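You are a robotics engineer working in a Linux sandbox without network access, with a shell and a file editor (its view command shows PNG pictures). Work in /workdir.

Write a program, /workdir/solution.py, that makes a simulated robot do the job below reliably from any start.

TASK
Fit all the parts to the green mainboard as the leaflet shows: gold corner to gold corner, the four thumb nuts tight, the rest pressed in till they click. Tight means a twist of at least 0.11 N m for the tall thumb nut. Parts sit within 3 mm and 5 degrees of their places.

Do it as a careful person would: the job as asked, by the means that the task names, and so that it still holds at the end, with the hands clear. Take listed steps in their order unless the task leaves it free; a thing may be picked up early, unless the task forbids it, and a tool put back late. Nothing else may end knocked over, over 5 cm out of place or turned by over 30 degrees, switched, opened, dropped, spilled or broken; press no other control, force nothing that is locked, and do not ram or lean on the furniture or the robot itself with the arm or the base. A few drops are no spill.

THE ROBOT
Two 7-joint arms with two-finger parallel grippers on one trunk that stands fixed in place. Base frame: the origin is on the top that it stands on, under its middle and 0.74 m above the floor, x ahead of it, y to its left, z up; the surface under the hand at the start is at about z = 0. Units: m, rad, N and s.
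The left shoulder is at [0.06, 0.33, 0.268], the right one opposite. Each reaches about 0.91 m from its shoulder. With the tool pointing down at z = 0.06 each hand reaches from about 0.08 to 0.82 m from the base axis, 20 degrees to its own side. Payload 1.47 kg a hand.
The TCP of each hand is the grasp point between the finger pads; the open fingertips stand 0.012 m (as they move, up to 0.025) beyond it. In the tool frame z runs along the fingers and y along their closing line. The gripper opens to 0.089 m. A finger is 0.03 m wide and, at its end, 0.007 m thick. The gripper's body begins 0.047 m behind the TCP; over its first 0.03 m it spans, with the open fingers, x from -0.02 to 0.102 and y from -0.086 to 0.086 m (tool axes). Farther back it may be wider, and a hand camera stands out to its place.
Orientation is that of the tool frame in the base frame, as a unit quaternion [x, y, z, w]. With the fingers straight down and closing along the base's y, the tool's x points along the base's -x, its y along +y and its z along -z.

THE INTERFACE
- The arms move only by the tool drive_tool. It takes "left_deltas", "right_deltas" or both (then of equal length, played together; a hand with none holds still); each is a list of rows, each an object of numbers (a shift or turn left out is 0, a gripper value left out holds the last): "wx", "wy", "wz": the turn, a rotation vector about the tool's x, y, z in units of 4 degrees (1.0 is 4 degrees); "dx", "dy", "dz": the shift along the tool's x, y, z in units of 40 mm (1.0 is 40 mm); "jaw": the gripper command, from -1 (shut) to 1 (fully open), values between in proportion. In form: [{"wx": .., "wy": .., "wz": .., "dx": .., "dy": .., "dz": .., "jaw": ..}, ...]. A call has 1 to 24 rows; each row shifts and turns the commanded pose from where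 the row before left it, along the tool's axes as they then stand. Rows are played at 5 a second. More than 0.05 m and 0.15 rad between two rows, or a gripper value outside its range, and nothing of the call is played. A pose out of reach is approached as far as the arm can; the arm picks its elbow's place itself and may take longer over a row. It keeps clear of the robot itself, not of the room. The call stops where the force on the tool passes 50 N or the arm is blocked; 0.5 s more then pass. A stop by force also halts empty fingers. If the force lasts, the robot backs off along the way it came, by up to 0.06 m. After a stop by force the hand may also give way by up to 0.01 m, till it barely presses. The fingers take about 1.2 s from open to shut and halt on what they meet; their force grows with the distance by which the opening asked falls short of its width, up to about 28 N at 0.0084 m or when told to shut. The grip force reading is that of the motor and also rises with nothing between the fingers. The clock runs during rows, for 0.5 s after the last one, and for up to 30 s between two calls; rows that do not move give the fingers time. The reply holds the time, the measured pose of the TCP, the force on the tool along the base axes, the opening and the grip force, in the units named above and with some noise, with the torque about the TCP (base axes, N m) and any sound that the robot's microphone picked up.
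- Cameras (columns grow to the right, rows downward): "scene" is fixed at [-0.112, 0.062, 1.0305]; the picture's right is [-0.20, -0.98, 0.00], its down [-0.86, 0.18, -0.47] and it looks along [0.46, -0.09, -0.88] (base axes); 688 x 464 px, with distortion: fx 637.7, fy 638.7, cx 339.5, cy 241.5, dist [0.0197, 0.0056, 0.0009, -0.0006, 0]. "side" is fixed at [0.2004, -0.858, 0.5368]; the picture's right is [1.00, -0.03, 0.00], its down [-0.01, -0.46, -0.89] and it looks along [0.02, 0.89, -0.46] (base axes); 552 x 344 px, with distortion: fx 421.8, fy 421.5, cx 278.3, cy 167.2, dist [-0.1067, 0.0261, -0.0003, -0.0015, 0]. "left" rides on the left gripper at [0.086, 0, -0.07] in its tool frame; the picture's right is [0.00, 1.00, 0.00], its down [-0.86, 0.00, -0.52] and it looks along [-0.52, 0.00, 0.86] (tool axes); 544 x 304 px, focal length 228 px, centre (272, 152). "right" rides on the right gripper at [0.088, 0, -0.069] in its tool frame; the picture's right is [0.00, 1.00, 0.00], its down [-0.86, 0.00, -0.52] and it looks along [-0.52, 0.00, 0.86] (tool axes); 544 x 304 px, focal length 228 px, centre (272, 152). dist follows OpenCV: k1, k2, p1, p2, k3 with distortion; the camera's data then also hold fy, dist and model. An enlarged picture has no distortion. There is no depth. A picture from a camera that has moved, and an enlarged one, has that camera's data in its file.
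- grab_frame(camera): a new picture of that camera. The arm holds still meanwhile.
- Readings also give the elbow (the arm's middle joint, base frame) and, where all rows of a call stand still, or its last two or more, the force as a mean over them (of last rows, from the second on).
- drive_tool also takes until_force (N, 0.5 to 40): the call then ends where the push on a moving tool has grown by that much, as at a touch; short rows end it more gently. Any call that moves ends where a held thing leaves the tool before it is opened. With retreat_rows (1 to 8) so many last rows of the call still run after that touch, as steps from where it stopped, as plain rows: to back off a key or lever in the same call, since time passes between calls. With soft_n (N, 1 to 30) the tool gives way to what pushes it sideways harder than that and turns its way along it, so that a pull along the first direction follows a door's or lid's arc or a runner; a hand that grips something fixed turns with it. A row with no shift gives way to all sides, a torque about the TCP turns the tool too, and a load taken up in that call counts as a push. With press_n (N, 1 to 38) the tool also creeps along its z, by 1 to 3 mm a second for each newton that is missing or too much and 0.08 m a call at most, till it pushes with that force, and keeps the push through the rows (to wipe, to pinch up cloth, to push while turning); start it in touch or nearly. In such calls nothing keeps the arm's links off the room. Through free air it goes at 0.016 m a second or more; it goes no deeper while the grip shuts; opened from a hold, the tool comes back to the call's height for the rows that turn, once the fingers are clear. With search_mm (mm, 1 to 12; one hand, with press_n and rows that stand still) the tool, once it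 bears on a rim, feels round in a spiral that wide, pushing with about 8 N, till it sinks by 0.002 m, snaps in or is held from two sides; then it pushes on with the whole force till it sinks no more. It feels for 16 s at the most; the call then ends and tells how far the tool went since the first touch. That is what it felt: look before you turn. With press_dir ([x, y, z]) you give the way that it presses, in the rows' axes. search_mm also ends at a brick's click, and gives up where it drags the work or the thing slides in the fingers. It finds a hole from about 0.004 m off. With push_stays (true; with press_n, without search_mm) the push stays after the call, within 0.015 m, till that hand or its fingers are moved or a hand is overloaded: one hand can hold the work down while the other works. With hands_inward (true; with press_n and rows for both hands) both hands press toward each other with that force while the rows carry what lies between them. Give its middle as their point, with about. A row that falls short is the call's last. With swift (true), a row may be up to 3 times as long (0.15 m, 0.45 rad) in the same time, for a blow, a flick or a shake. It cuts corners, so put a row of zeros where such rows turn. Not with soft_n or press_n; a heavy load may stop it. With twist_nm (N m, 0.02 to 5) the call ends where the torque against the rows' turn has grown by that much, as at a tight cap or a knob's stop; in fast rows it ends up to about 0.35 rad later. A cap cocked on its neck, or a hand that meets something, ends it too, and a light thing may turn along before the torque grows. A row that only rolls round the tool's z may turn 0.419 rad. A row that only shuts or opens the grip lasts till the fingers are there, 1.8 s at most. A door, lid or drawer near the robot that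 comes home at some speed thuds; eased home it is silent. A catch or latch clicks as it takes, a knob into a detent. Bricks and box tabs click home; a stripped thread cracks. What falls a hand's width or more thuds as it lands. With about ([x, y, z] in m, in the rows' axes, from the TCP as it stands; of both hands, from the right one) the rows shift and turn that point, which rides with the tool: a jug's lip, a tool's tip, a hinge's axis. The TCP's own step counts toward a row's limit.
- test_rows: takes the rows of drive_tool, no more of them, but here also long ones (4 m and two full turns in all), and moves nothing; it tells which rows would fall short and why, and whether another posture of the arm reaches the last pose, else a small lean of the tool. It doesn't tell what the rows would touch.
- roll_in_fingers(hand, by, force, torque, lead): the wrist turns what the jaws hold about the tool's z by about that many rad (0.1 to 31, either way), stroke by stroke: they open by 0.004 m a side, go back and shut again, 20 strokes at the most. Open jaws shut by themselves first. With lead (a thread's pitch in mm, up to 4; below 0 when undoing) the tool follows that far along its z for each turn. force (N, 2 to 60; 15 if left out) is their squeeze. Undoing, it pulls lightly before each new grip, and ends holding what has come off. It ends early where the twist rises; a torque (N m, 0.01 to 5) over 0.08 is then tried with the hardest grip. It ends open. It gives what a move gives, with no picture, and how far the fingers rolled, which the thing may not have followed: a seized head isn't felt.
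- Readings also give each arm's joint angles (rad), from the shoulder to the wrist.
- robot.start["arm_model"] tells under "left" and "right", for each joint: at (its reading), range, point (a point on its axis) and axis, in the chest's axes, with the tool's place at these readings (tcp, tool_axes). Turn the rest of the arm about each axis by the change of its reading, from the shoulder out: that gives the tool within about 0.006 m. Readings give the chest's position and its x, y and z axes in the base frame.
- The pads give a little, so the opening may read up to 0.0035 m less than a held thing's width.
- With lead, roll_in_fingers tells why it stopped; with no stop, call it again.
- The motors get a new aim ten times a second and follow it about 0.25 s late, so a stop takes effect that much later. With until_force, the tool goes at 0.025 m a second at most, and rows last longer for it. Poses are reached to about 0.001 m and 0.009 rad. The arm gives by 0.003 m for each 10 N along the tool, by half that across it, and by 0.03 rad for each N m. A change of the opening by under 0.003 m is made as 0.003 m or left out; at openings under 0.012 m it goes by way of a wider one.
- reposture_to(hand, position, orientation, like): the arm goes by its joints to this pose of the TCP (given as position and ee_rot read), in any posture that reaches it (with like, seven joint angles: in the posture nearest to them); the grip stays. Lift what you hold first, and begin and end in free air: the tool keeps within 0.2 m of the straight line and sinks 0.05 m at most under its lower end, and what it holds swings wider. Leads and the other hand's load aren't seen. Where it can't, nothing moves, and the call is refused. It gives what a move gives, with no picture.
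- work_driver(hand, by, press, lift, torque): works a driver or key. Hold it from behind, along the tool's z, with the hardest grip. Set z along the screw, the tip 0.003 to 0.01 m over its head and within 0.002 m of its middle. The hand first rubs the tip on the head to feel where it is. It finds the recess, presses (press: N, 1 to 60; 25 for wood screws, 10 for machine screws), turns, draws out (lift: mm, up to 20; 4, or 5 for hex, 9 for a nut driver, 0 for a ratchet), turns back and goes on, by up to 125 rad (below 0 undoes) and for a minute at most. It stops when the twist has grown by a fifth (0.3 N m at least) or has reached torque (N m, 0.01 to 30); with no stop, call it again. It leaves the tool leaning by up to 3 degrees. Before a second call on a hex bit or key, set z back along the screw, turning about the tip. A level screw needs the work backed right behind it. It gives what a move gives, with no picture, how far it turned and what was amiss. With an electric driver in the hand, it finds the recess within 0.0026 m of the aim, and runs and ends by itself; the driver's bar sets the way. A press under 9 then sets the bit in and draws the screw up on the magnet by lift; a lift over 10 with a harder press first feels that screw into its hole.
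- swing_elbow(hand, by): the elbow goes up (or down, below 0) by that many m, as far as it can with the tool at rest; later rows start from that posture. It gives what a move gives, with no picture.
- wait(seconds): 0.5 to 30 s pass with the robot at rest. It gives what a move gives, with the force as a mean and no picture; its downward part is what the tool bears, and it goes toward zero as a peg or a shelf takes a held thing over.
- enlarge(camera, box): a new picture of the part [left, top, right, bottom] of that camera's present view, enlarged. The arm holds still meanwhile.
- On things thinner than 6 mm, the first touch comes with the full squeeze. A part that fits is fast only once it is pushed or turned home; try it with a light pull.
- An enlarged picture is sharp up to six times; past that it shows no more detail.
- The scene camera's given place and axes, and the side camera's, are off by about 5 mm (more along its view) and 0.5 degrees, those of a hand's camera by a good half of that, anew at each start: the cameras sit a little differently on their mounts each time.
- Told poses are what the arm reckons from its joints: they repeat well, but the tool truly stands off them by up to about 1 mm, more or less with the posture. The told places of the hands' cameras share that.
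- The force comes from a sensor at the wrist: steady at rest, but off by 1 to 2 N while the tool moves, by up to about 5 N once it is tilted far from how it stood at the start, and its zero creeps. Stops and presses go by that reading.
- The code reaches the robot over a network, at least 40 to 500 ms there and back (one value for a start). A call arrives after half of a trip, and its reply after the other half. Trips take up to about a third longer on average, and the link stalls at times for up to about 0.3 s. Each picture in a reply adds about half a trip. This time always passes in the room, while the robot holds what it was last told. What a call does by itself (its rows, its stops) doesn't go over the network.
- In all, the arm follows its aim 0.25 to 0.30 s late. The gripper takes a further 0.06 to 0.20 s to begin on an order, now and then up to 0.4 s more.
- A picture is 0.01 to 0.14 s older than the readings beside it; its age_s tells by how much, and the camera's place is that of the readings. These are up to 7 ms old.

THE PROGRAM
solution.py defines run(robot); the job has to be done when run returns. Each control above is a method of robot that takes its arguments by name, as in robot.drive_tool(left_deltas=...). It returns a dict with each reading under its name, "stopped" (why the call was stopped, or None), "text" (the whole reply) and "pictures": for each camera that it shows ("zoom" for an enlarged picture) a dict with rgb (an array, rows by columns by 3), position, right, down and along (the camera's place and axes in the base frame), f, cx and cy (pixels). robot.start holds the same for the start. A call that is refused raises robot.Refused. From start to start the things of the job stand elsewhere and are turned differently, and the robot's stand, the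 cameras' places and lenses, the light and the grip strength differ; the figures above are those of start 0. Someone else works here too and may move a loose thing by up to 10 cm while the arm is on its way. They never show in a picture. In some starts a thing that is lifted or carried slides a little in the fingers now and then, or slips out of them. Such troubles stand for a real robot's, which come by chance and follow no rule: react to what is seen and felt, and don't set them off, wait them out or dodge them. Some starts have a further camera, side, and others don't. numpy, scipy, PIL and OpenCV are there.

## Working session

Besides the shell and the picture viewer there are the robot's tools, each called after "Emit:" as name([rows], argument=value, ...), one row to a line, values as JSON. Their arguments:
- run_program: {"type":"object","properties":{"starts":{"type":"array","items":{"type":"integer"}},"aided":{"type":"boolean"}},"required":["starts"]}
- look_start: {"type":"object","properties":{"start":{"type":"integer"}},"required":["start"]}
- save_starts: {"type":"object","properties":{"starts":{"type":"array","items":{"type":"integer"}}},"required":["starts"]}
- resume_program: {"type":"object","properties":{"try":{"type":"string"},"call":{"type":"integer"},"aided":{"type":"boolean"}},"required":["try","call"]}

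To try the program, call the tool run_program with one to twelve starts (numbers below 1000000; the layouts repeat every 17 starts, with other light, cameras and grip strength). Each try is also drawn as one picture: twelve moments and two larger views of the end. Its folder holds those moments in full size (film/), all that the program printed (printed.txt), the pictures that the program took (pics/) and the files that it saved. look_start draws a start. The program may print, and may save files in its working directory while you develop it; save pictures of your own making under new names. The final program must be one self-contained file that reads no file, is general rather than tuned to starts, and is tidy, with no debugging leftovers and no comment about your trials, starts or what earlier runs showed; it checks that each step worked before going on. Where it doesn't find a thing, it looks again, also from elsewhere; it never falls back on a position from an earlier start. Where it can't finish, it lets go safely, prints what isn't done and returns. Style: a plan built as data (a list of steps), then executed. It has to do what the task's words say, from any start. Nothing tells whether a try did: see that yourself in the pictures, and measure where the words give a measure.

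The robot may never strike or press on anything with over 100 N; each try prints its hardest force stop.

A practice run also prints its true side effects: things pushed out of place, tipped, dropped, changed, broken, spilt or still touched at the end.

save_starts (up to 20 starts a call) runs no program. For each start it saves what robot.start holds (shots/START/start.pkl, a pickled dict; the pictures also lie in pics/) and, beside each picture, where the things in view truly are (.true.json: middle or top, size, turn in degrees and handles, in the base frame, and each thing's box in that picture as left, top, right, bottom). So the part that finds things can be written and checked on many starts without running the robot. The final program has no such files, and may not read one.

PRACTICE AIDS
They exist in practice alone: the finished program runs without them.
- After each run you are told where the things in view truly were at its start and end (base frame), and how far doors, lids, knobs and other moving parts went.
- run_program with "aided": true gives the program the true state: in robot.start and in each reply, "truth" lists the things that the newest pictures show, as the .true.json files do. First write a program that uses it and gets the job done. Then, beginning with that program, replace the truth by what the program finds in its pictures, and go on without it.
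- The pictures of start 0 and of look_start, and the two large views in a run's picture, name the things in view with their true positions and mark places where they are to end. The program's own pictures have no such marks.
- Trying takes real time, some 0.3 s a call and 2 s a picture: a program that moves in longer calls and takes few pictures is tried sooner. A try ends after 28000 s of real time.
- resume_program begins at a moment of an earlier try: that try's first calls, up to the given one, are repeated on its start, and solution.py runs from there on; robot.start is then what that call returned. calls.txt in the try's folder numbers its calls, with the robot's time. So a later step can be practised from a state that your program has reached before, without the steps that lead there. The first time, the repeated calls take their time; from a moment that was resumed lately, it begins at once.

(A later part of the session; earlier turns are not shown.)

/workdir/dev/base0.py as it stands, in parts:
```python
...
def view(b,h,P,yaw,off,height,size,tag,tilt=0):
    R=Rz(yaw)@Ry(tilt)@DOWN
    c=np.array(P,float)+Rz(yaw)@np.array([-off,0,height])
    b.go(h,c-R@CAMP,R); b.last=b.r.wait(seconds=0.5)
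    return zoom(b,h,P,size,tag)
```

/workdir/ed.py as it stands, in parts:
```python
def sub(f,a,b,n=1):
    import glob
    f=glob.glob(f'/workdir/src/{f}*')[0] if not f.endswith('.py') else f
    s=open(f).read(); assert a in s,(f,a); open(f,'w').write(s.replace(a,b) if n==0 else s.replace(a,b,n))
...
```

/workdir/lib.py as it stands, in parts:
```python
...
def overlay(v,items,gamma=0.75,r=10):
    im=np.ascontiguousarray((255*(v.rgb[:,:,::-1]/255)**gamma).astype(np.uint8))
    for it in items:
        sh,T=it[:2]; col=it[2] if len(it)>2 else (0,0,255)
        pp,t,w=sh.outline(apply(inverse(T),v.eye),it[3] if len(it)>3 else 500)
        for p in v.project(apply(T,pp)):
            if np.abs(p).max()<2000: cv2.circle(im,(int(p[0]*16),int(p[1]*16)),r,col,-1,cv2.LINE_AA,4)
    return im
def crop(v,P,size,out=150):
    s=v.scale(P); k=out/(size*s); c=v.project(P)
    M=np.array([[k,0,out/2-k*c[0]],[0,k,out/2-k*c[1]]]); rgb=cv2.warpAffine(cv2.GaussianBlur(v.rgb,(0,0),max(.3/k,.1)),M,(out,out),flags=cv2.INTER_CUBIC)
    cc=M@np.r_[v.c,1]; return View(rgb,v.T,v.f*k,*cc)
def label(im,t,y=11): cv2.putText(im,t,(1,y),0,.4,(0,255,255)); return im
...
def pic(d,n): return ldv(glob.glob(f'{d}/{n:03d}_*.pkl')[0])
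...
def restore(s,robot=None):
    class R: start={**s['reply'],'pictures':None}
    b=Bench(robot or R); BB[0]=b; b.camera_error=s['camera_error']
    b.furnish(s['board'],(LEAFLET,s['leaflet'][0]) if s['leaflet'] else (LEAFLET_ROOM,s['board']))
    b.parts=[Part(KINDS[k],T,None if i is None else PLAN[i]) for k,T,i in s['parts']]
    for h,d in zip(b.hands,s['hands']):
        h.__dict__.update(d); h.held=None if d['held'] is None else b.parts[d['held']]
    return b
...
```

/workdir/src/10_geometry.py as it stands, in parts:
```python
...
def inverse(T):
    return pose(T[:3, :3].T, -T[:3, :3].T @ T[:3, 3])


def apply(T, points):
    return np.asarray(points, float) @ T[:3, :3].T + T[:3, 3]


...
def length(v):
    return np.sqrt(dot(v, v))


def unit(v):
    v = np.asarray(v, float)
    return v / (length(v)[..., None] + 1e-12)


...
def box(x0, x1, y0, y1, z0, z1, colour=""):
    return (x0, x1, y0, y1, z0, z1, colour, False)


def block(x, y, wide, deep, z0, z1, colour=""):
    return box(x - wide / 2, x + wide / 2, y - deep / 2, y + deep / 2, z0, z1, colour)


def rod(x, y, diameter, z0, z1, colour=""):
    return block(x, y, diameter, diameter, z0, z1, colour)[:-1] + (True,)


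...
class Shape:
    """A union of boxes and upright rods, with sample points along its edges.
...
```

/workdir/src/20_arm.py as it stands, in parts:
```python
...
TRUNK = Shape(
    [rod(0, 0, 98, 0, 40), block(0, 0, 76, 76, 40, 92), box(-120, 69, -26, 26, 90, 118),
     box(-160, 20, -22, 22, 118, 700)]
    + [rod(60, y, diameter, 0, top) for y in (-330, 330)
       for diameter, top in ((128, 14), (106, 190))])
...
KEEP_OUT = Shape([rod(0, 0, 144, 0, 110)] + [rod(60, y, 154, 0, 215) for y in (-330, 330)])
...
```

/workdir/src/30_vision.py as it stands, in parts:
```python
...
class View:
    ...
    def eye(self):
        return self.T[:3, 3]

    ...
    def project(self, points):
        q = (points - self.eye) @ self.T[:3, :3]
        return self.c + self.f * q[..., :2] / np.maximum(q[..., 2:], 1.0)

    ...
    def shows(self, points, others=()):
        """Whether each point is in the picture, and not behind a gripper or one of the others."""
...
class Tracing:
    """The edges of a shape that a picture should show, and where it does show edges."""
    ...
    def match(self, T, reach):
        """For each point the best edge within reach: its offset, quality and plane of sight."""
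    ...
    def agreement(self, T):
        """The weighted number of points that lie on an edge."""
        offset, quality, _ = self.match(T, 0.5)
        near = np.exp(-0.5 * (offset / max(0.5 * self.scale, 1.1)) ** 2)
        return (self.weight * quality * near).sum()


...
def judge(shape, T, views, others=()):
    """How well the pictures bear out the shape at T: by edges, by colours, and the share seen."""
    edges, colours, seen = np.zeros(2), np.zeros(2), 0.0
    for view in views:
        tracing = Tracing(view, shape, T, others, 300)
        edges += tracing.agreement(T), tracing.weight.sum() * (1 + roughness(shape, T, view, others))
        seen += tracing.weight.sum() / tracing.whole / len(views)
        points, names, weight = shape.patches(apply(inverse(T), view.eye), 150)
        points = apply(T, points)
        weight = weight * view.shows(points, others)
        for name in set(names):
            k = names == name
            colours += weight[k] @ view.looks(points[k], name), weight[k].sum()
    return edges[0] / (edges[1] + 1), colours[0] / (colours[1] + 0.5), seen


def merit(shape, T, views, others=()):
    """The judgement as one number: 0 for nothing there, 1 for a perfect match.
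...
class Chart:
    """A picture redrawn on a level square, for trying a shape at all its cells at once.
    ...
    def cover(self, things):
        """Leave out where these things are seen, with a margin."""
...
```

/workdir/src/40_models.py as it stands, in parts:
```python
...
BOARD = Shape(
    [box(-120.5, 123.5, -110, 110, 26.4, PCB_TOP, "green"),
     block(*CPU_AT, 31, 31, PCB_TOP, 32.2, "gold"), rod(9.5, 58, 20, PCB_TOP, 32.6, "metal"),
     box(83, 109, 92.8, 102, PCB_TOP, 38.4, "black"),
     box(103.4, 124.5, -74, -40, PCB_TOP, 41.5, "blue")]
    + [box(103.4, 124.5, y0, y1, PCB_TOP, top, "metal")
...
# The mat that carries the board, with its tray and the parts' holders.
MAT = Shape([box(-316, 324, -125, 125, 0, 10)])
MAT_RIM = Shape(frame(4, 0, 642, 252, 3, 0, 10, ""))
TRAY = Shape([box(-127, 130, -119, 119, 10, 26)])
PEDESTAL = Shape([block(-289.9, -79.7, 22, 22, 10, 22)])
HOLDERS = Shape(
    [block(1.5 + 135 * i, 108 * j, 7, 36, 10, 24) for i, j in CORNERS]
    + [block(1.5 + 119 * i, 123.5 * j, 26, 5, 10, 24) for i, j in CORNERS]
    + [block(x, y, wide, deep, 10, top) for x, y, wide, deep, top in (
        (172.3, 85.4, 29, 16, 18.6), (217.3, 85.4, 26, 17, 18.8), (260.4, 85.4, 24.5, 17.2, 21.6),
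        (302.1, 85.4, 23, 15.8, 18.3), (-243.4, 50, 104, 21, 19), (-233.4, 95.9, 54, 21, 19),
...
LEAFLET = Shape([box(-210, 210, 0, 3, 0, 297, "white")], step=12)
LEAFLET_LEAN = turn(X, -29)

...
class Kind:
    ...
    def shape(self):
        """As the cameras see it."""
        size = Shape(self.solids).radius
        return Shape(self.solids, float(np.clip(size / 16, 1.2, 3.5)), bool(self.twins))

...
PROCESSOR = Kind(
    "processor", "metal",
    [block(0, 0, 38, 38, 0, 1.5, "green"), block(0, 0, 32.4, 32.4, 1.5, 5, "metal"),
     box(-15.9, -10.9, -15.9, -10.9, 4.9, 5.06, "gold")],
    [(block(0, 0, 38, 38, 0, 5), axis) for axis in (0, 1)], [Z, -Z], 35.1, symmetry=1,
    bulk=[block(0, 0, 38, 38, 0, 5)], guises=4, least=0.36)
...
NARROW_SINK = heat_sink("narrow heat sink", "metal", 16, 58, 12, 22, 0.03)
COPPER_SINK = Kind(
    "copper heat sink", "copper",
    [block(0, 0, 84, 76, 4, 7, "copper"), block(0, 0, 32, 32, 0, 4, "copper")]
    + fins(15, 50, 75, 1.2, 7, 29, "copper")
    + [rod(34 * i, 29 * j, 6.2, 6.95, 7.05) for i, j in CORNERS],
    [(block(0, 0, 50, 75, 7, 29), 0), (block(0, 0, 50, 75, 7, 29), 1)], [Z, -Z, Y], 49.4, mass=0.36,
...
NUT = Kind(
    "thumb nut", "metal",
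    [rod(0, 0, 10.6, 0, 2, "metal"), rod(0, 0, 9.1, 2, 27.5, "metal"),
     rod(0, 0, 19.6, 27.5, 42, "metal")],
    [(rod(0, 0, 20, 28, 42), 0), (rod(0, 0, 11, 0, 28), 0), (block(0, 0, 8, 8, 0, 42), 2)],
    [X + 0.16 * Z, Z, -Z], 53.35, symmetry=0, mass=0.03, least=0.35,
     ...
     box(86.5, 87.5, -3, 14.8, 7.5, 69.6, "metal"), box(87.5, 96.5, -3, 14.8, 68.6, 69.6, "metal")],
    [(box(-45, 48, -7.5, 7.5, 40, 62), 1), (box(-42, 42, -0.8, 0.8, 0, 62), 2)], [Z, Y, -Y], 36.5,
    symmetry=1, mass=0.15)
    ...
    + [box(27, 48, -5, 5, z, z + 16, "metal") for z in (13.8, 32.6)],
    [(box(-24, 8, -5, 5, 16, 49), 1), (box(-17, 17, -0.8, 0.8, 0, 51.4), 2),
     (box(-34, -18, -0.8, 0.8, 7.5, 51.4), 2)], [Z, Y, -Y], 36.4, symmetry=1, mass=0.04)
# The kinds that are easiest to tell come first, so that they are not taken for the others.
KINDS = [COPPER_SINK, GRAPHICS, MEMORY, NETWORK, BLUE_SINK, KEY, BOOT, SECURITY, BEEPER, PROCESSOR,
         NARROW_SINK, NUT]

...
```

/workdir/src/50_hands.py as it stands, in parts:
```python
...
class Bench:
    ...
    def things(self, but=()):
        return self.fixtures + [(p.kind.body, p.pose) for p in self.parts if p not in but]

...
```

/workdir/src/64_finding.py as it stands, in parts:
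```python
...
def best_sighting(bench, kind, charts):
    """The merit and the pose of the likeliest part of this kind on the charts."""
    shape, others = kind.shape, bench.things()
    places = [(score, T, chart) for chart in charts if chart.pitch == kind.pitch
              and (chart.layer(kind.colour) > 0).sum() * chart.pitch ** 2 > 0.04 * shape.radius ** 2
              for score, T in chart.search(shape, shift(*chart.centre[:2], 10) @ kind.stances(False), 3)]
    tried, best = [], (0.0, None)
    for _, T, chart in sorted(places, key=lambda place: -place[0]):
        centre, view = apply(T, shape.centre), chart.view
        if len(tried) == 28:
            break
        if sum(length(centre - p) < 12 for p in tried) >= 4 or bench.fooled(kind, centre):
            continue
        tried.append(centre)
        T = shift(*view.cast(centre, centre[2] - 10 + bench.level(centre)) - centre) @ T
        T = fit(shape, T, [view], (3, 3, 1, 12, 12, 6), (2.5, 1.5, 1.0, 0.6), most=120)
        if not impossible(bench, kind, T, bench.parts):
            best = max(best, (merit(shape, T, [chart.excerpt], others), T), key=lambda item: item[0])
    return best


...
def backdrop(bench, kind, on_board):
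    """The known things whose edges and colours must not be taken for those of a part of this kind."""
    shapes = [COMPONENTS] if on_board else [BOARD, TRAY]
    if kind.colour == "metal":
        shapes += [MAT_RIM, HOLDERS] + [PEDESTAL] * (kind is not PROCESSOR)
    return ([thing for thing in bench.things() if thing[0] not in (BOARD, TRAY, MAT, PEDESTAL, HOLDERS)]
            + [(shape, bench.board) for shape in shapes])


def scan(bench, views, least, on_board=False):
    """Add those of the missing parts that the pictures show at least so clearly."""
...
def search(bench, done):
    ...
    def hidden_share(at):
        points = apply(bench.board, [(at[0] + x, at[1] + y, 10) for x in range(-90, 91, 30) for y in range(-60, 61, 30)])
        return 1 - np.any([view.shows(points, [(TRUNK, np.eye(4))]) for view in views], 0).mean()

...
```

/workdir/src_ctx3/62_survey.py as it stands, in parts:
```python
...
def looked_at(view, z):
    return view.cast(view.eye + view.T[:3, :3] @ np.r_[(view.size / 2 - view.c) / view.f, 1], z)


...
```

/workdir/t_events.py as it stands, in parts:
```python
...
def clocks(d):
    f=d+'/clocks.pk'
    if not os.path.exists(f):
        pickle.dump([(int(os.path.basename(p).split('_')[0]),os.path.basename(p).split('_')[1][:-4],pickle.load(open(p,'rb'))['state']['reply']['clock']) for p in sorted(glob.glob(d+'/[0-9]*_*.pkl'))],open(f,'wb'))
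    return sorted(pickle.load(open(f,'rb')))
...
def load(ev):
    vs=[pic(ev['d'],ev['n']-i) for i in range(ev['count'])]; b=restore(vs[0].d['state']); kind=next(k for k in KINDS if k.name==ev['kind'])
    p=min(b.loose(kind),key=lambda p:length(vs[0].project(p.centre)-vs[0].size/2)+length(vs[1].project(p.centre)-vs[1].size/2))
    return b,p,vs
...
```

```bash
cd /workdir && cat src/20_arm.py; cat lib.py t_scan2.py t_events.py dev/devlog.py; cat /tmp/t.py
```

```text
# ---------------------------------------------------------------------------
# The arms and grippers
# ---------------------------------------------------------------------------

SIDES = ("left", "right")
SHOULDER = {"left": np.array([60.0, 330, 268]), "right": np.array([60.0, -330, 268])}
JOINT_SIGN = {"left": np.array([-1.0, 1, -1, -1, -1, 1, -1]),
              "right": np.array([1.0, 1, 1, -1, 1, 1, 1])}
JOINT_ZERO = np.array([0, 0, 0, np.pi, 0, 0, 0])
JOINT_LOW = np.array([-3.054, -0.92, -3.054, -0.052, -3.054, -1.658, -3.054])
JOINT_HIGH = np.array([3.054, 2.059, 3.054, 3.159, 3.054, 3.106, 3.054])
LINKS = ((0, 0, 0), (0, -1, 0), (0, 1, 293), (52.5, 1, 0), (77.5, 1, 342.5), (0, 1, 0),
         (76, -1, 246.8))
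TWISTS = {k: turn(X, 90 * k) for k in (-1, 0, 1)}

# Spheres round the right arm: link, centre in that link's frame, radius. The left is its mirror image.
ARM_BALLS = np.array([
    (1, 0, 0, 0, 68), (1, 0, 0, 68, 60), (1, 0, -80, 60, 62), (2, 0, 0, -145, 60),
    (2, 5, 0, -72, 62), (3, 0, 0, -25, 58), (3, 0, 0, 60, 58), (3, 35, -55, 70, 58),
    (3, 70, -110, 35, 58), (3, 77, -170, 0, 52), (4, 0, 42, -118, 50), (4, 0, 66, -50, 52),
    (5, 0, 0, 38, 50), (5, 0, 0, -38, 50), (5, 76, 5, 0, 54), (5, 76, 60, 0, 46)], float)
BALL_LINKS, BALL_RADII = ARM_BALLS[:, 0].astype(int), ARM_BALLS[:, 4]
BALL_CENTRES = {"right": ARM_BALLS[:, 1:4],
                "left": ARM_BALLS[:, 1:4] * np.where(BALL_LINKS[:, None] % 2, [1, 1, -1], [1, -1, 1])}
UPPER_ARM, FOREARM, WRIST = slice(0, 5), slice(3, None), slice(12, None)

# The robot's standing parts: the post on its swivel, and the two columns.
TRUNK = Shape(
    [rod(0, 0, 98, 0, 40), block(0, 0, 76, 76, 40, 92), box(-120, 69, -26, 26, 90, 118),
     box(-160, 20, -22, 22, 118, 700)]
    + [rod(60, y, diameter, 0, top) for y in (-330, 330)
       for diameter, top in ((128, 14), (106, 190))])

# The robot keeps its tools out of this room round its standing parts.
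KEEP_OUT = Shape([rod(0, 0, 144, 0, 110)] + [rod(60, y, 154, 0, 215) for y in (-330, 330)])

# The hand camera in the tool's frame, as its maker gives it.
LENS = pose(np.array([[0, 1, 0], [-0.8566, 0, -0.516], [-0.516, 0, 0.8566]]).T, (87, 0, -70))
FULL_OPENING = 89.0
PAD_HALF = 16.0


def tip(width):
    """How far the fingertips stand beyond the TCP at this opening."""
    return np.sqrt(55 ** 2 - (width / 2 - 9) ** 2) - 30


@lru_cache(None)
def _fingers(width):
    w, t = width / 2, tip(width)
    finger = [(PAD_HALF, w, w + 7, t - 41, t), (8, w + 7, w + 13.5, t - 56, t - 8),
              (14, w + 6, w + 30, t - 66, t - 43), (14, w + 20, w + 50, t - 82, t - 56)]
    return Shape([box(-x, x, *sorted((s * y0, s * y1)), z0, z1)
                  for x, y0, y1, z0, z1 in finger for s in (-1, 1)])


@lru_cache(None)
def _gripper(width):
    return Shape(_fingers(width).solids + [
        box(-27, 27, -51, 51, -75, -46), box(-36, 36, -51, 51, -150, -75),
        box(-56, -33, -17, 17, -120, -80), box(75, 108, -15, 15, -98, -65),
        box(35, 85, -7, 7, -128, -92), rod(0, 0, 78, -190, -150)])


def fingers(width):
    """The shape of the two fingers in the tool's frame."""
    return _fingers(round(float(np.clip(width, 0, FULL_OPENING)) * 2) / 2)


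def gripper(width):
    """The whole gripper's shape in the tool's frame."""
    return _gripper(round(float(np.clip(width, 0, FULL_OPENING)) * 2) / 2)


def link_poses(side, joints):
    """The frames of the seven links; the last is the tool's."""
    angles = np.asarray(joints) * JOINT_SIGN[side] + JOINT_ZERO
    T, frames = pose(None, SHOULDER[side]), []
    for i, (a, twist, d) in enumerate(LINKS):
        M = np.zeros(angles.shape[:-1] + (4, 4))
        M[..., 0, 0] = M[..., 1, 1] = np.cos(angles[..., i])
        M[..., 1, 0] = np.sin(angles[..., i])
        M[..., 0, 1] = -M[..., 1, 0]
        M[..., 2:, 2:] = [[1, d], [0, 1]]
        T = T @ TWISTS[twist] @ shift(a) @ M
        frames.append(T)
    return np.stack(frames, -3)


def postures(side, T, last=np.linspace(-2.9, 2.9, 90), margin=0.15):
    """Sets of joint angles that bring the tool to T, for these angles of the last joint."""
    R = T[:3, :3]
    (_, _, upper), (a3, _, _), (a4, _, fore), _, (a6, _, tool) = LINKS[2:]
    c7 = last * JOINT_SIGN[side][6]
    s, c = np.sin(c7)[:, None], np.cos(c7)[:, None]
    x6, z6 = c * R[:, 0] - s * R[:, 1], -s * R[:, 0] - c * R[:, 1]
    v = T[:3, 3] - tool * R[:, 2] - a6 * x6 - SHOULDER[side]
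    l1, l2 = np.hypot(upper, a3), np.hypot(a4, fore)
    found = []
    with np.errstate(invalid="ignore"):
        c4 = (np.arctan2(a3 * fore + upper * a4, a3 * a4 - upper * fore)
              - np.arccos((dot(v, v) - l1 ** 2 - l2 ** 2) / (2 * l1 * l2)))
        s4, k4 = np.sin(c4)[:, None], np.cos(c4)[:, None]
        across, along = a4 + a3 * k4 + upper * s4, fore + a3 * s4 - upper * k4
        flat = v - dot(v, z6)[:, None] * z6
        share = along / np.linalg.norm(flat, axis=1, keepdims=True)
        for wrist in (1, -1):
            z5 = share * unit(flat) + wrist * np.sqrt(1 - share ** 2) * np.cross(z6, unit(flat))
            x4 = (v - along * z5) / across
            z4 = np.cross(z5, x4)
            x3, z3 = k4 * x4 + s4 * z5, s4 * x4 - k4 * z5
            c5 = np.arctan2(dot(z6, x4), -dot(z6, z4))
            x5 = np.cos(c5)[:, None] * x4 + np.sin(c5)[:, None] * z4
            c6 = np.arctan2(dot(x6, z5), dot(x6, x5))
            for g in (1, -1):
                found.append(np.stack([
                    np.arctan2(g * z3[:, 1], g * z3[:, 0]), g * np.arccos(z3[:, 2]),
                    np.arctan2(g * np.cross(z3, x3)[:, 2], -g * x3[:, 2]), c4, c5, c6, c7], 1))
        q = (np.vstack(found) - JOINT_ZERO) * JOINT_SIGN[side]
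        return q[((q > JOINT_LOW + margin) & (q < JOINT_HIGH - margin)).all(1)]


def strain(joints):
    """How awkward each posture is: near a limit, twisted, stretched or with the wrist straight."""
    room = np.minimum(joints - JOINT_LOW, JOINT_HIGH - joints)
    q = np.moveaxis(joints, -1, 0)
    return (4 * (np.maximum(0.55 - room, 0) ** 2).sum(-1) + 0.25 * q[2] ** 2 + 0.06 * q[4] ** 2
            + 0.02 * q[6] ** 2 + 2.5 * np.clip(0.45 - q[5], 0, 1) + 1.5 * np.maximum(0.9 - q[3], 0)
            + np.maximum(np.abs(q[1]) - 0.7, 0) + np.maximum(np.abs(q[0]) - 1.9, 0))
import glob,pickle,os,sys,time
os.environ.setdefault('OMP_NUM_THREADS','1'); os.environ.setdefault('OPENBLAS_NUM_THREADS','1')
os.environ.setdefault('LOGF','/workdir/v/log.txt')
_fs=sorted(glob.glob('/workdir/src/*.py'))
for _f in _fs[:2]+['/workdir/dev/devlog.py']+_fs[2:]: exec(compile(open(_f).read(),_f,'exec'))
cv2.setNumThreads(1)
from mont import mont
import geo,truth
DUMP[0]=False
WB=np.array([[0,1,0],[-1,0,0],[0,0,1.]])
def boardof(st): return pose(WB,geo.off(st%17)*1000+[320,60,0])
def overlay(v,items,gamma=0.75,r=10):
    im=np.ascontiguousarray((255*(v.rgb[:,:,::-1]/255)**gamma).astype(np.uint8))
    for it in items:
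        sh,T=it[:2]; col=it[2] if len(it)>2 else (0,0,255)
        pp,t,w=sh.outline(apply(inverse(T),v.eye),it[3] if len(it)>3 else 500)
        for p in v.project(apply(T,pp)):
            if np.abs(p).max()<2000: cv2.circle(im,(int(p[0]*16),int(p[1]*16)),r,col,-1,cv2.LINE_AA,4)
    return im
def crop(v,P,size,out=150):
    s=v.scale(P); k=out/(size*s); c=v.project(P)
    M=np.array([[k,0,out/2-k*c[0]],[0,k,out/2-k*c[1]]]); rgb=cv2.warpAffine(cv2.GaussianBlur(v.rgb,(0,0),max(.3/k,.1)),M,(out,out),flags=cv2.INTER_CUBIC)
    cc=M@np.r_[v.c,1]; return View(rgb,v.T,v.f*k,*cc)
def label(im,t,y=11): cv2.putText(im,t,(1,y),0,.4,(0,255,255)); return im
def ldv(f):
    d=pickle.load(open(f,'rb')); v=View(d['rgb'] if 'rgb' in d else cv2.imdecode(d['jpg'],1),d['T'],d['f'],*d['c']); v.d=d; v.name=os.path.basename(f)[:-4]
    if 'screens' in d: v.screens=[(Shape(s),T) for s,T in d['screens']]
    else: v.screens=[(fingers(w) if d['tool'] is not None and distance(P,d['tool'])<1 else gripper(w),P) for w,P in d['hands']]
    return v
def data(st,pat,run='01[12]'): return [ldv(f) for f in sorted(glob.glob(f'/workdir/runs/{run}_start{st}/*_{pat}.pkl'))]
def pic(d,n): return ldv(glob.glob(f'{d}/{n:03d}_*.pkl')[0])
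def tiles_of(st):
    hs,B,C=pickle.load(open('/workdir/cal.pkl','rb'))[st]; vs=data(st,'whole')+data(st,'tile')
    for v in vs: v.T=C@v.T
    return B,vs
def restore(s,robot=None):
    class R: start={**s['reply'],'pictures':None}
    b=Bench(robot or R); BB[0]=b; b.camera_error=s['camera_error']
    b.furnish(s['board'],(LEAFLET,s['leaflet'][0]) if s['leaflet'] else (LEAFLET_ROOM,s['board']))
    b.parts=[Part(KINDS[k],T,None if i is None else PLAN[i]) for k,T,i in s['parts']]
    for h,d in zip(b.hands,s['hands']):
        h.__dict__.update(d); h.held=None if d['held'] is None else b.parts[d['held']]
    return b
TN={'processor':'new processor','memory stick':'red memory stick','thumb nut':'tall thumb nut'}
"""first scan on the tiles of real runs: true scores, misses, best false"""
exec(open('t_events.py').read())
def one(d):
    C=clocks(d); ns=[n for n,c,t in C if c=='scene'][2:10]; vs=[pic(d,n) for n in ns]; b=restore(vs[0].d['state']); tr=[t for v in vs for t in v.d['truth']]
    global best_sighting
    bs=best_sighting; out=[]; t0=time.process_time(); extra={}
    def spy(b,k,ch):
        m,T=bs(b,k,ch); true=[1000*np.array(t['centre']) for t in tr if t['name']==TN.get(k.name,k.name)]
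        dd=min([length(apply(T,k.shape.centre)-p) for p in true],default=-1) if T is not None else 99
        out.append((k.name,m,dd,T,d)); return (m if dd<25 else 0),T
    best_sighting=spy; m0=b.missing; b.missing=lambda k:m0(k)+(k in(NUT,PROCESSOR,NARROW_SINK,BEEPER) and m0(k)>-1); scan(b,vs,.15); best_sighting=bs
    print(d[-2:],f'{time.process_time()-t0:.0f}s','missed',[(k.name[:6],m0(k)) for k in KINDS if m0(k)>0],flush=True); return out
if __name__=='__main__':
    from multiprocessing import Pool
    R=sum(Pool(2).map(one,sorted(glob.glob(sys.argv[1])),1),[]); pickle.dump(R,open('v/scan.pk','wb'))
    for k in KINDS:
        print(f'{k.name[:8]:8}',np.sort([r[1] for r in R if r[0]==k.name and r[2]<25])[:(24 if k is BEEPER else 10)],'false',np.sort([r[1] for r in R if r[0]==k.name and r[2]>=25])[::-1][:8])
"""events(run): the examine() events of a run: (dir, kind, views, state, logged score)"""
exec(open('lib.py').read())
import re
def clocks(d):
    f=d+'/clocks.pk'
    if not os.path.exists(f):
        pickle.dump([(int(os.path.basename(p).split('_')[0]),os.path.basename(p).split('_')[1][:-4],pickle.load(open(p,'rb'))['state']['reply']['clock']) for p in sorted(glob.glob(d+'/[0-9]*_*.pkl'))],open(f,'wb'))
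    return sorted(pickle.load(open(f,'rb')))
def events(run):
    for d in sorted(glob.glob(f'runs/{run}_start*')):
        C=clocks(d); L=open(d+'/log.txt').read().splitlines(); nv=0; ev=None
        for l in L:
            t=float(l[1:l.index('|')]) if l.startswith('[') and '|' in l[:8] else 0
            m=re.search(r'PIN ([a-z ]+?) \[.*-> ([\d.]+)',l)
            if m and (ev is None or ev['kind']==m[1] and t>ev['t']+1):
                n=max(k for k,c,tt in C if tt<t+0.6); ev=dict(d=d,kind=m[1],t=t,n=n,count=2 if ev is None else 3,score=float(m[2]))
            if ev and ('PICK' in l or 'SETBACK' in l):
                ev['end']=l.split('] ',1)[1][:40]; yield ev; ev=None
def load(ev):
    vs=[pic(ev['d'],ev['n']-i) for i in range(ev['count'])]; b=restore(vs[0].d['state']); kind=next(k for k in KINDS if k.name==ev['kind'])
    p=min(b.loose(kind),key=lambda p:length(vs[0].project(p.centre)-vs[0].size/2)+length(vs[1].project(p.centre)-vs[1].size/2))
    return b,p,vs
def after(ev,p):
    s=pic(ev['d'],ev['n']+1).d['state']; c=[T for k,T,i in s['parts'] if KINDS[k] is p.kind]
    return min(c,key=lambda T:distance(T,p.pose)) if c else None
import pickle,time,os,traceback
cv2.setNumThreads(1)
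np.set_printoptions(precision=2,suppress=True,linewidth=220)
LOGS=[None]; BB=[None]; NN=[0]
def say(*a):
    if LOGS[0] is None: LOGS[0]=open(os.environ.get('LOGF','log.txt'),'w')
    c=BB[0].reply.get('clock',0) if BB[0] else 0
    print(f'[{c:.0f}|{time.process_time():.0f}]',*a,file=LOGS[0]); LOGS[0].flush()
def bf(T):
    B=BB[0].board if BB[0] and BB[0].board is not None else np.eye(4)
    M=inverse(B)@T; return f'{M[:3,3].round(1)} r{np.degrees(rotvec(M[:3,:3])).round(1)}'
def log(hand,reply,aim):
    BB[0]=hand.bench; P=hand.pose
    extra=[l for l in reply['text'].split('\n') if l and not l.startswith(('clock','left_','right_','chest','left joints','right joints','stopped'))]
    st=(reply['stopped'] or '').replace('the force on the tool changed by as much as was asked','TOUCH').split(';')[0]
    B=hand.bench.board if hand.bench.board is not None else np.eye(4)
    say('   .',hand.side[0],apply(inverse(B),P[:3,3]).round(1),'e',(B[:3,:3].T@(P[:3,3]-aim[:3,3])).round(1),f'{angle_between(P,aim):.1f}','F',hand.reading('wrist_force'),f'w{hand.width:.1f}','q',hand.joints.round(1),st,'|'.join(extra))
def keep(tag,obj):
    NN[0]+=1; pickle.dump(obj,open(f'{NN[0]:03d}_{tag}.pkl','wb'))
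DUMP=[True]
def dump(v,hand):
    b=BB[0]
    if b is None or not DUMP[0]: return
    v.n=NN[0]+1
    keep(hand.side if hand else 'scene',dict(jpg=cv2.imencode('.png',v.rgb,[cv2.IMWRITE_PNG_COMPRESSION,1])[1],T=v.T,f=v.f,c=v.c,screens=[(s.solids,T) for s,T in v.screens],state=state(b),truth=b.reply.get('truth')))
def state(b):
    return dict(board=b.board,leaflet=[T for s,T in b.fixtures if s is LEAFLET],parts=[(KINDS.index(p.kind),p.pose,None if p.step is None else [s is p.step for s in PLAN].index(True)) for p in b.parts],
        hands=[dict(bias=h.bias,camera_error=h.camera_error,aim=h.aim,hold=h.hold,span=h.span,held=b.parts.index(h.held) if h.held else None) for h in b.hands],camera_error=b.camera_error,
        fast=[p.fast for p in b.parts],traces=b.traces,reply={k:v for k,v in b.reply.items() if k not in('pictures','truth','arm_model')})
GO_ON=False; CALLS=[0]
def mark(b,tag):
    say('=====',tag,'clock',b.reply['clock'],'pic',NN[0],'call',CALLS[0])
    if DUMP[0]: pickle.dump((state(b),{k:{**c,'rgb':np.zeros_like(c['rgb'])[...,:1]} for k,c in b.cameras.items()}),open(f'state_{tag}.pk','wb'))
exec(open('lib.py').read())
R=pickle.load(open('v/false.pk','rb')); ims=[]
def im(r):
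    k=next(k for k in KINDS if k.name==r['kind']); v=ldv(f"runs/{r['run']}/{r['view']}.pkl"); c=apply(r['T'],k.shape.centre)
    return label(label(overlay(crop(v,c,80,130),[(k.shape,r['T'],(0,255,0) if r['d']<7 else (0,0,255),50)],r=5),f"{r['m']:.2f} {r['bal']/r['e']:.2f} {r['ch'].mean():.2f}"),f"{r['run'][-2:]} {r['at'][0]:.0f},{r['at'][1]:.0f}",126)
def top(k):
    out=[]
    for r in sorted([r for r in R if r['kind']==k and r['d']>25],key=lambda r:-r['m']):
        if not any(o['run']==r['run'] and length(o['at']-r['at'])<40 for o in out): out.append(r)
    return out
rows=[sorted([r for r in R if r['kind']=='thumb nut' and r['d']<7],key=lambda r:r['m'])[:12],top('thumb nut')[:12],top('thumb nut')[12:24],top('processor')[:12],top('narrow heat sink')[:12]]
cv2.imwrite('v/a.png',np.vstack([np.hstack([im(r) for r in row]) for row in rows]))
```

```bash
cd /workdir && cat > t_fview.py <<'E'
exec(open('t_events.py').read())
R=pickle.load(open('v/scan.pk','rb'))
def im(r):
    name,m,dd,T,d=r; k=next(k for k in KINDS if k.name==name); C=clocks(d); ns=[n for n,c,t in C if c=='scene'][2:10]; vs=[pic(d,n) for n in ns]; c=apply(T,k.shape.centre)
    v=min(vs,key=lambda v:length((v.project(c)-v.size/2)/v.size)); B=v.d['state']['board']; at=apply(inverse(B),c)
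    return label(label(overlay(crop(v,c,max(80,2.6*k.shape.radius),130),[(k.shape,T,(0,255,0) if dd<25 else (0,0,255),50)],r=5),f"{name[:5]} {m:.2f} {dd:.0f}"),f"{d[-2:]} {at[0]:.0f},{at[1]:.0f}",126)
def top(ks,n=12): return sorted([r for r in R if r[0] in ks and r[2]>=25 and r[3] is not None],key=lambda r:-r[1])[:n]
rows=[sorted([r for r in R if r[0]=='thumb nut' and r[2]<25],key=lambda r:r[1])[:12],top(['thumb nut']),top(['processor']),top(['narrow heat sink']),top([k.name for k in KINDS[:9]])]
cv2.imwrite('v/a.png',np.vstack([np.hstack([im(r) for r in row]+[np.zeros((130,130,3),np.uint8)]*(12-len(row))) for row in rows]))
E
python t_fview.py
```

```text
(no output)
```

View /workdir/v/a.png

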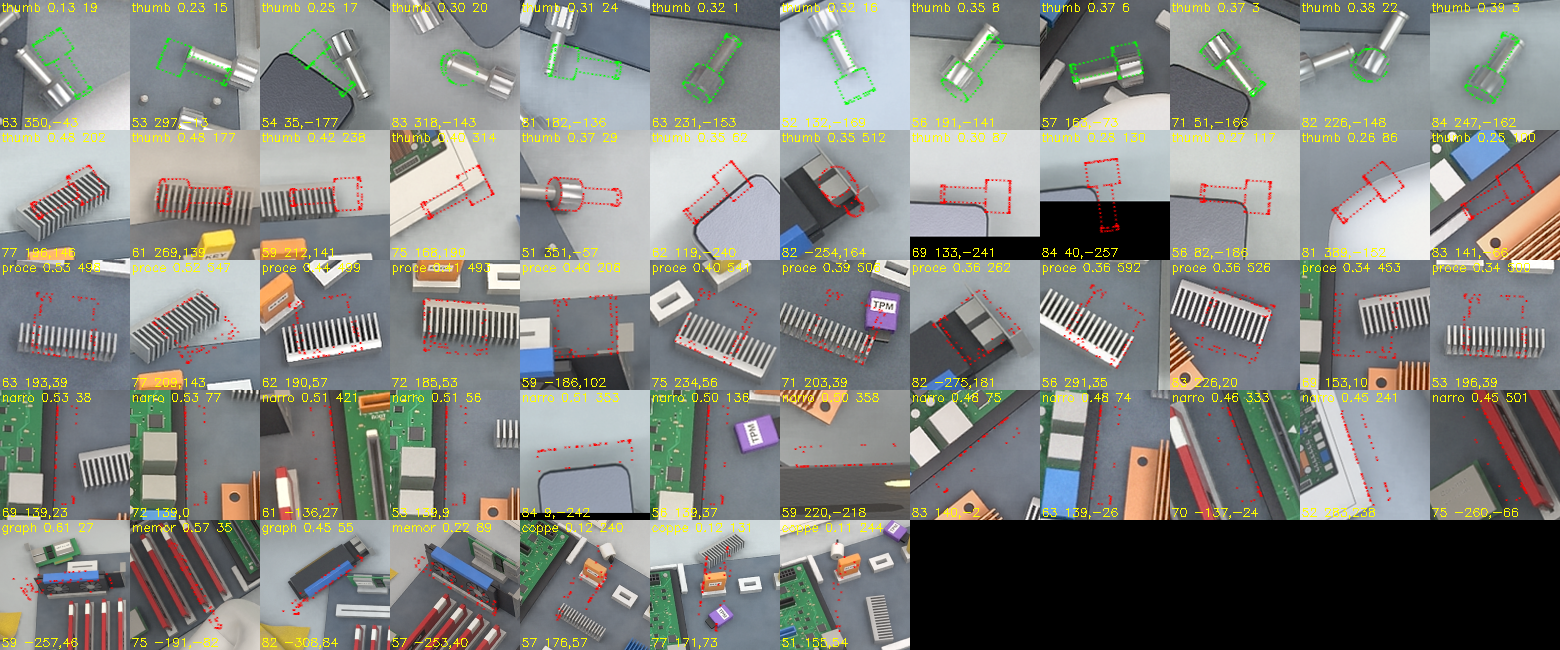

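```bash
cd /workdir && cat t_false.py | head -40; cat > /tmp/t.py <<'E'
exec(open('t_events.py').read())
ims=[]
for d in ('runs/023_start77','runs/021_start57','runs/021_start51','runs/023_start75'):
    C=clocks(d); ns=[n for n,c,t in C if c=='scene'][2:10]; vs=[pic(d,n) for n in ns]; b=restore(vs[0].d['state'])
    row=[]
    for v in vs[4:8]:
        ch=Chart(v,looked_at(v,20),170,2.0).cover(backdrop(b,COPPER_SINK,False))
        im=ch.rgb[:,:,::-1].copy(); im[ch.open==0]=(im[ch.open==0]*0.6+[0,0,90]).astype(np.uint8)
        row.append(cv2.resize(np.ascontiguousarray(im.transpose(1,0,2)[::-1,::-1]),(280,280)))
    ims.append(np.hstack(row))
cv2.imwrite('v/a.png',np.vstack(ims))
E
python /tmp/t.py
```

```text
exec(open('t_events.py').read())
def feats(shape,T,views,others):
    A,W,ch=np.zeros((2,2)),np.zeros((2,2)),np.zeros(8)
    for view in views:
        t=Tracing(view,shape,T,others,300)
        if not len(t.local): continue
        def q(P):
            o,qu,_=t.match(P,.5); return t.weight*qu*np.exp(-.5*(o/max(.5*t.scale,1.1))**2)
        al=unit(view.project(apply(T,t.local+t.tangent))-view.project(apply(T,t.local)))
        A+=(al.T*q(T))@al; W+=(al.T*t.weight)@al
        w,V=np.linalg.eigh((al.T*t.weight)@al); V=view.T[:3,:2]@V
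        for k in range(8):
            ch[k]+=q(shift(*V@[np.cos(k*np.pi/4),np.sin(k*np.pi/4)]*min(shape.radius*.9,25))@T).sum()
    n=np.trace(W)+1; e=np.trace(A)/n; R=.04*n*np.eye(2)
    return dict(e=e,bal=np.sqrt(max(np.linalg.det(A+e*R),0)/np.linalg.det(W+R)),ch=ch/n,m=merit(shape,T,views,others))
def one(d):
    C=clocks(d); ns=[n for n,c,t in C if c=='scene'][2:10]; vs=[pic(d,n) for n in ns]; b=restore(vs[0].d['state']); tr=[t for v in vs for t in v.d['truth']]
    global merit,KINDS
    K=KINDS; KINDS=K[:8]; scan(b,vs,SURE); KINDS=K; out=[]; m0=merit
    known=[t for t in b.things() if t[0] not in (MAT,HOLDERS)]
    charts=[Chart(v,looked_at(v,20),170,p).cover(known) for p in (1.2,) for v in vs]
    for kind in (PROCESSOR,NARROW_SINK,NUT):
        if kind is NARROW_SINK: charts=[c.cover([(HOLDERS,b.board)]) for c in charts]
        true=[1000*np.array(t['centre']) for t in tr if t['name']==TN.get(kind.name,kind.name)]
        for rep in range(5 if kind is NUT else 2):
            L=[]
            def spy(shape,T,views,others=()):
                global merit; merit=m0
                f=feats(shape,T,views,others); merit=spy; c=apply(T,shape.centre)
                L.append(dict(f,T=T,kind=kind.name,d=min([length(c-p) for p in true],default=99),at=apply(inverse(b.board),c),run=d[5:],view=views[0].name)); return f['m']
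            merit=spy; best_sighting(b,kind,charts); merit=m0
            T=[l for l in L if l['d']<7]; out+=[l for l in L if l['d']>25 and l['m']>.15]
            if not T: break
            t=max(T,key=lambda l:l['m']); out.append(t); b.parts.append(Part(kind,t['T'])); charts=[c.cover([(kind.body,t['T'])]) for c in charts]
    return out
if __name__=='__main__':
    from multiprocessing import Pool
    R=sum(Pool(2).map(one,sorted(glob.glob('runs/02[13]_start*')),1),[]); pickle.dump(R,open('v/false.pk','wb'))
```

View /workdir/v/a.png

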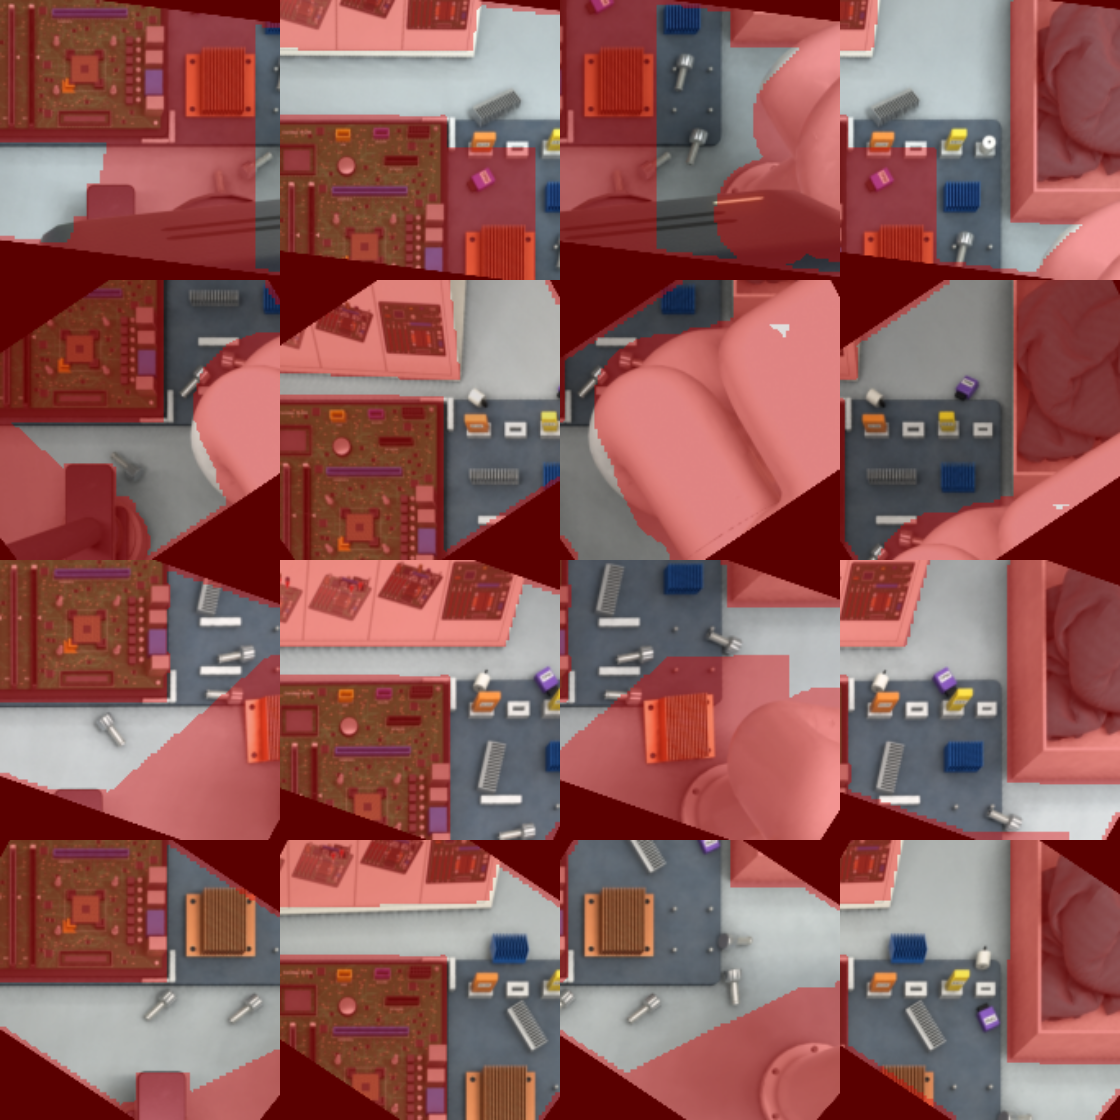

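```bash
cd /workdir && cat > /tmp/t.py <<'E'
exec(open('t_events.py').read())
ims=[]
for d in ('runs/023_start77','runs/021_start57','runs/021_start51','runs/023_start75','runs/023_start69','runs/023_start81'):
    C=clocks(d); ns=[n for n,c,t in C if c=='scene'][0]; v=pic(d,ns)
    im=overlay(v,[(Shape(TRUNK.solids,8),np.eye(4),(0,0,255),1500)]); label(im,f'{d[-2:]} {v.eye.round()}')
    ims.append(cv2.resize(im,(520,350)))
cv2.imwrite('v/a.png',np.vstack([np.hstack(ims[:3]),np.hstack(ims[3:])]))
E
python /tmp/t.py
```

```text
(no output)
```

View /workdir/v/a.png

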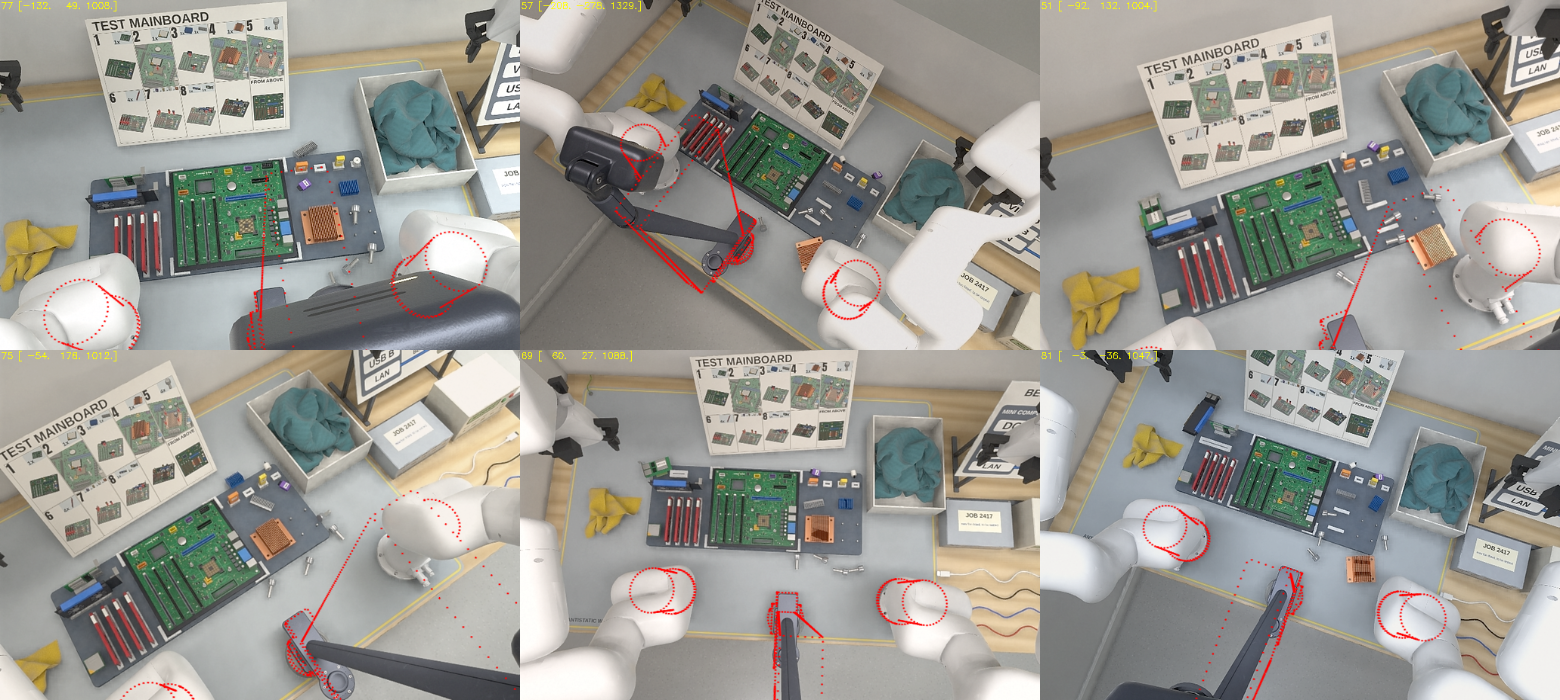

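```bash
cd /workdir && cat ed.py && cat > /tmp/e.py <<'E'
from ed import *
sub('20','''    [rod(0, 0, 98, 0, 40), block(0, 0, 76, 76, 40, 92), box(-120, 69, -26, 26, 90, 118),
     box(-160, 20, -22, 22, 118, 700)]
''','''    [rod(0, 0, 98, 0, 40), block(0, 0, 76, 76, 40, 92), box(-120, 72, -29, 29, 90, 120)]
''')
sub('20','''KEEP_OUT = Shape([rod(0, 0, 144, 0, 110)] + [rod(60, y, 154, 0, 215) for y in (-330, 330)])''',
'''KEEP_OUT = Shape([rod(0, 0, 144, 0, 110), box(-160, 20, -22, 22, 118, 700)]
                 + [rod(60, y, 154, 0, 215) for y in (-330, 330)])''')
sub('20','the post on its swivel','the swivel of its post')
sub('40','MAT = Shape([box(-316, 324, -125, 125, 0, 10)])','MAT = Shape([box(-316, 324, -125, 125, -20, 10)])')
sub('40','''LEAFLET_LEAN =''','''LEAFLET_RIM = Shape([box(-218, 218, -3, 6, -6, 305)])
LEAFLET_LEAN =''')
sub('40','''BEEPER, PROCESSOR,
         NARROW_SINK, NUT]''','''BEEPER, NARROW_SINK,
         PROCESSOR, NUT]''')
sub('40','(box(-42, 42, -0.8, 0.8, 0, 62), 2)','(box(-32, 32, -0.8, 0.8, 0, 62), 2)')
sub('40','(box(-17, 17, -0.8, 0.8, 0, 51.4), 2)','(box(-13, 13, -0.8, 0.8, 0, 51.4), 2)')
sub('30','''        """The weighted number of points that lie on an edge."""
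        offset, quality, _ = self.match(T, 0.5)
        near = np.exp(-0.5 * (offset / max(0.5 * self.scale, 1.1)) ** 2)
        return (self.weight * quality * near).sum()
''','''        """Each point's weight, as far as the point lies on an edge."""
        offset, quality, _ = self.match(T, 0.5)
        return self.weight * quality * np.exp(-0.5 * (offset / max(0.5 * self.scale, 1.1)) ** 2)

    def balance(self, T):
        """About 1 if the edges of all directions agree alike, less if only those of one do."""
        along = unit(self.view.project(apply(T, self.local + self.tangent)) - self.view.project(apply(T, self.local)))
        found, due = ((along.T * w) @ along / (w.sum() + 1e-9) + 0.04 * np.eye(2)
                      for w in (self.agreement(T), self.weight))
        return min(np.sqrt(np.linalg.det(found) / np.linalg.det(due)), 1.0)
''')
sub('30','edges += tracing.agreement(T), ','edges += tracing.agreement(T).sum(), ')
sub('64','''            best = max(best, (merit(shape, T, [chart.excerpt], others), T), key=lambda item: item[0])
''','''            score = merit(shape, T, [chart.excerpt], others) * Tracing(chart.excerpt, shape, T, others, 300).balance(T)
            best = max(best, (score, T), key=lambda item: item[0])
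''')
sub('64','''    return ([thing for thing in bench.things() if thing[0] not in (BOARD, TRAY, MAT, PEDESTAL, HOLDERS)]
''','''    return ([(LEAFLET_RIM if shape is LEAFLET else shape, T) for shape, T in bench.things()
             if shape not in (BOARD, TRAY, MAT, PEDESTAL, HOLDERS)]
''')
sub('64','view.shows(points, [(TRUNK, np.eye(4))])','view.shows(points, [(KEEP_OUT, np.eye(4))])')
E
python /tmp/e.py && timeout 560 python t_scan2.py 'runs/02[13]_start*' && python t_fview.py
```

```text
def sub(f,a,b,n=1):
    import glob
    f=glob.glob(f'/workdir/src/{f}*')[0] if not f.endswith('.py') else f
    s=open(f).read(); assert a in s,(f,a); open(f,'w').write(s.replace(a,b) if n==0 else s.replace(a,b,n))
def between(f,a,b,new):
    import glob
    f=glob.glob(f'/workdir/src/{f}*')[0]
    s=open(f).read(); i=s.index(a); j=s.index(b,i) if b else len(s); open(f,'w').write(s[:i]+new+s[j:])
52 22s missed [('proces', 1)]
51 23s missed [('thumb ', 1)]
53 22s missed [('proces', 1)]
54 23s missed [('proces', 1)]
56 21s missed [('proces', 1)]
57 19s missed [('copper', 1), ('proces', 1), ('thumb ', 2)]
59 18s missed [('narrow', 1), ('proces', 1), ('thumb ', 2)]
61 19s missed [('narrow', 1), ('thumb ', 2)]
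62 20s missed [('proces', 1)]
63 20s missed [('proces', 1)]
69 21s missed [('proces', 1)]
70 21s missed [('proces', 1)]
71 21s missed [('proces', 1), ('thumb ', 1)]
72 22s missed []
77 17s missed [('narrow', 1), ('proces', 1), ('thumb ', 3)]
75 20s missed [('proces', 1)]
81 19s missed [('proces', 1)]
82 20s missed [('graphi', 1), ('proces', 1)]
83 20s missed []
84 20s missed [('proces', 1)]
copper h [0.39 0.42 0.48 0.59 0.61 0.65 0.73 0.74 0.74 0.76] false [0.12]
graphics [0.42 0.47 0.48 0.49 0.51 0.52 0.52 0.52 0.52 0.53] false [0.38]
memory s [0.38 0.38 0.39 0.41 0.41 0.42 0.46 0.46 0.46 0.47] false []
network  [0.27 0.38 0.4  0.42 0.45 0.51 0.52 0.52 0.52 0.53] false []
blue hea [0.32 0.43 0.48 0.51 0.54 0.55 0.58 0.6  0.62 0.63] false []
licence  [0.51 0.54 0.54 0.54 0.56 0.56 0.57 0.57 0.58 0.58] false []
boot mod [0.6  0.62 0.63 0.64 0.64 0.65 0.65 0.65 0.66 0.66] false []
security [0.35 0.36 0.39 0.44 0.51 0.56 0.58 0.6  0.63 0.66] false []
beeper   [0.43 0.46 0.47 0.48 0.49 0.5  0.51 0.51 0.52 0.52 0.54 0.54 0.55 0.55 0.55 0.57 0.57 0.57 0.58 0.59 0.6  0.61 0.62 0.62] false []
narrow h [0.46 0.51 0.51 0.51 0.51 0.53 0.53 0.53 0.57 0.61] false [0.39 0.39 0.36 0.34 0.33 0.33 0.32 0.31]
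processo [0.26 0.29 0.3  0.65] false [0.36 0.32 0.27 0.27 0.26 0.25 0.24 0.23]
thumb nu [0.15 0.17 0.22 0.23 0.24 0.24 0.27 0.29 0.31 0.31] false [0.48 0.47 0.41 0.35 0.29 0.26 0.22 0.22]
```

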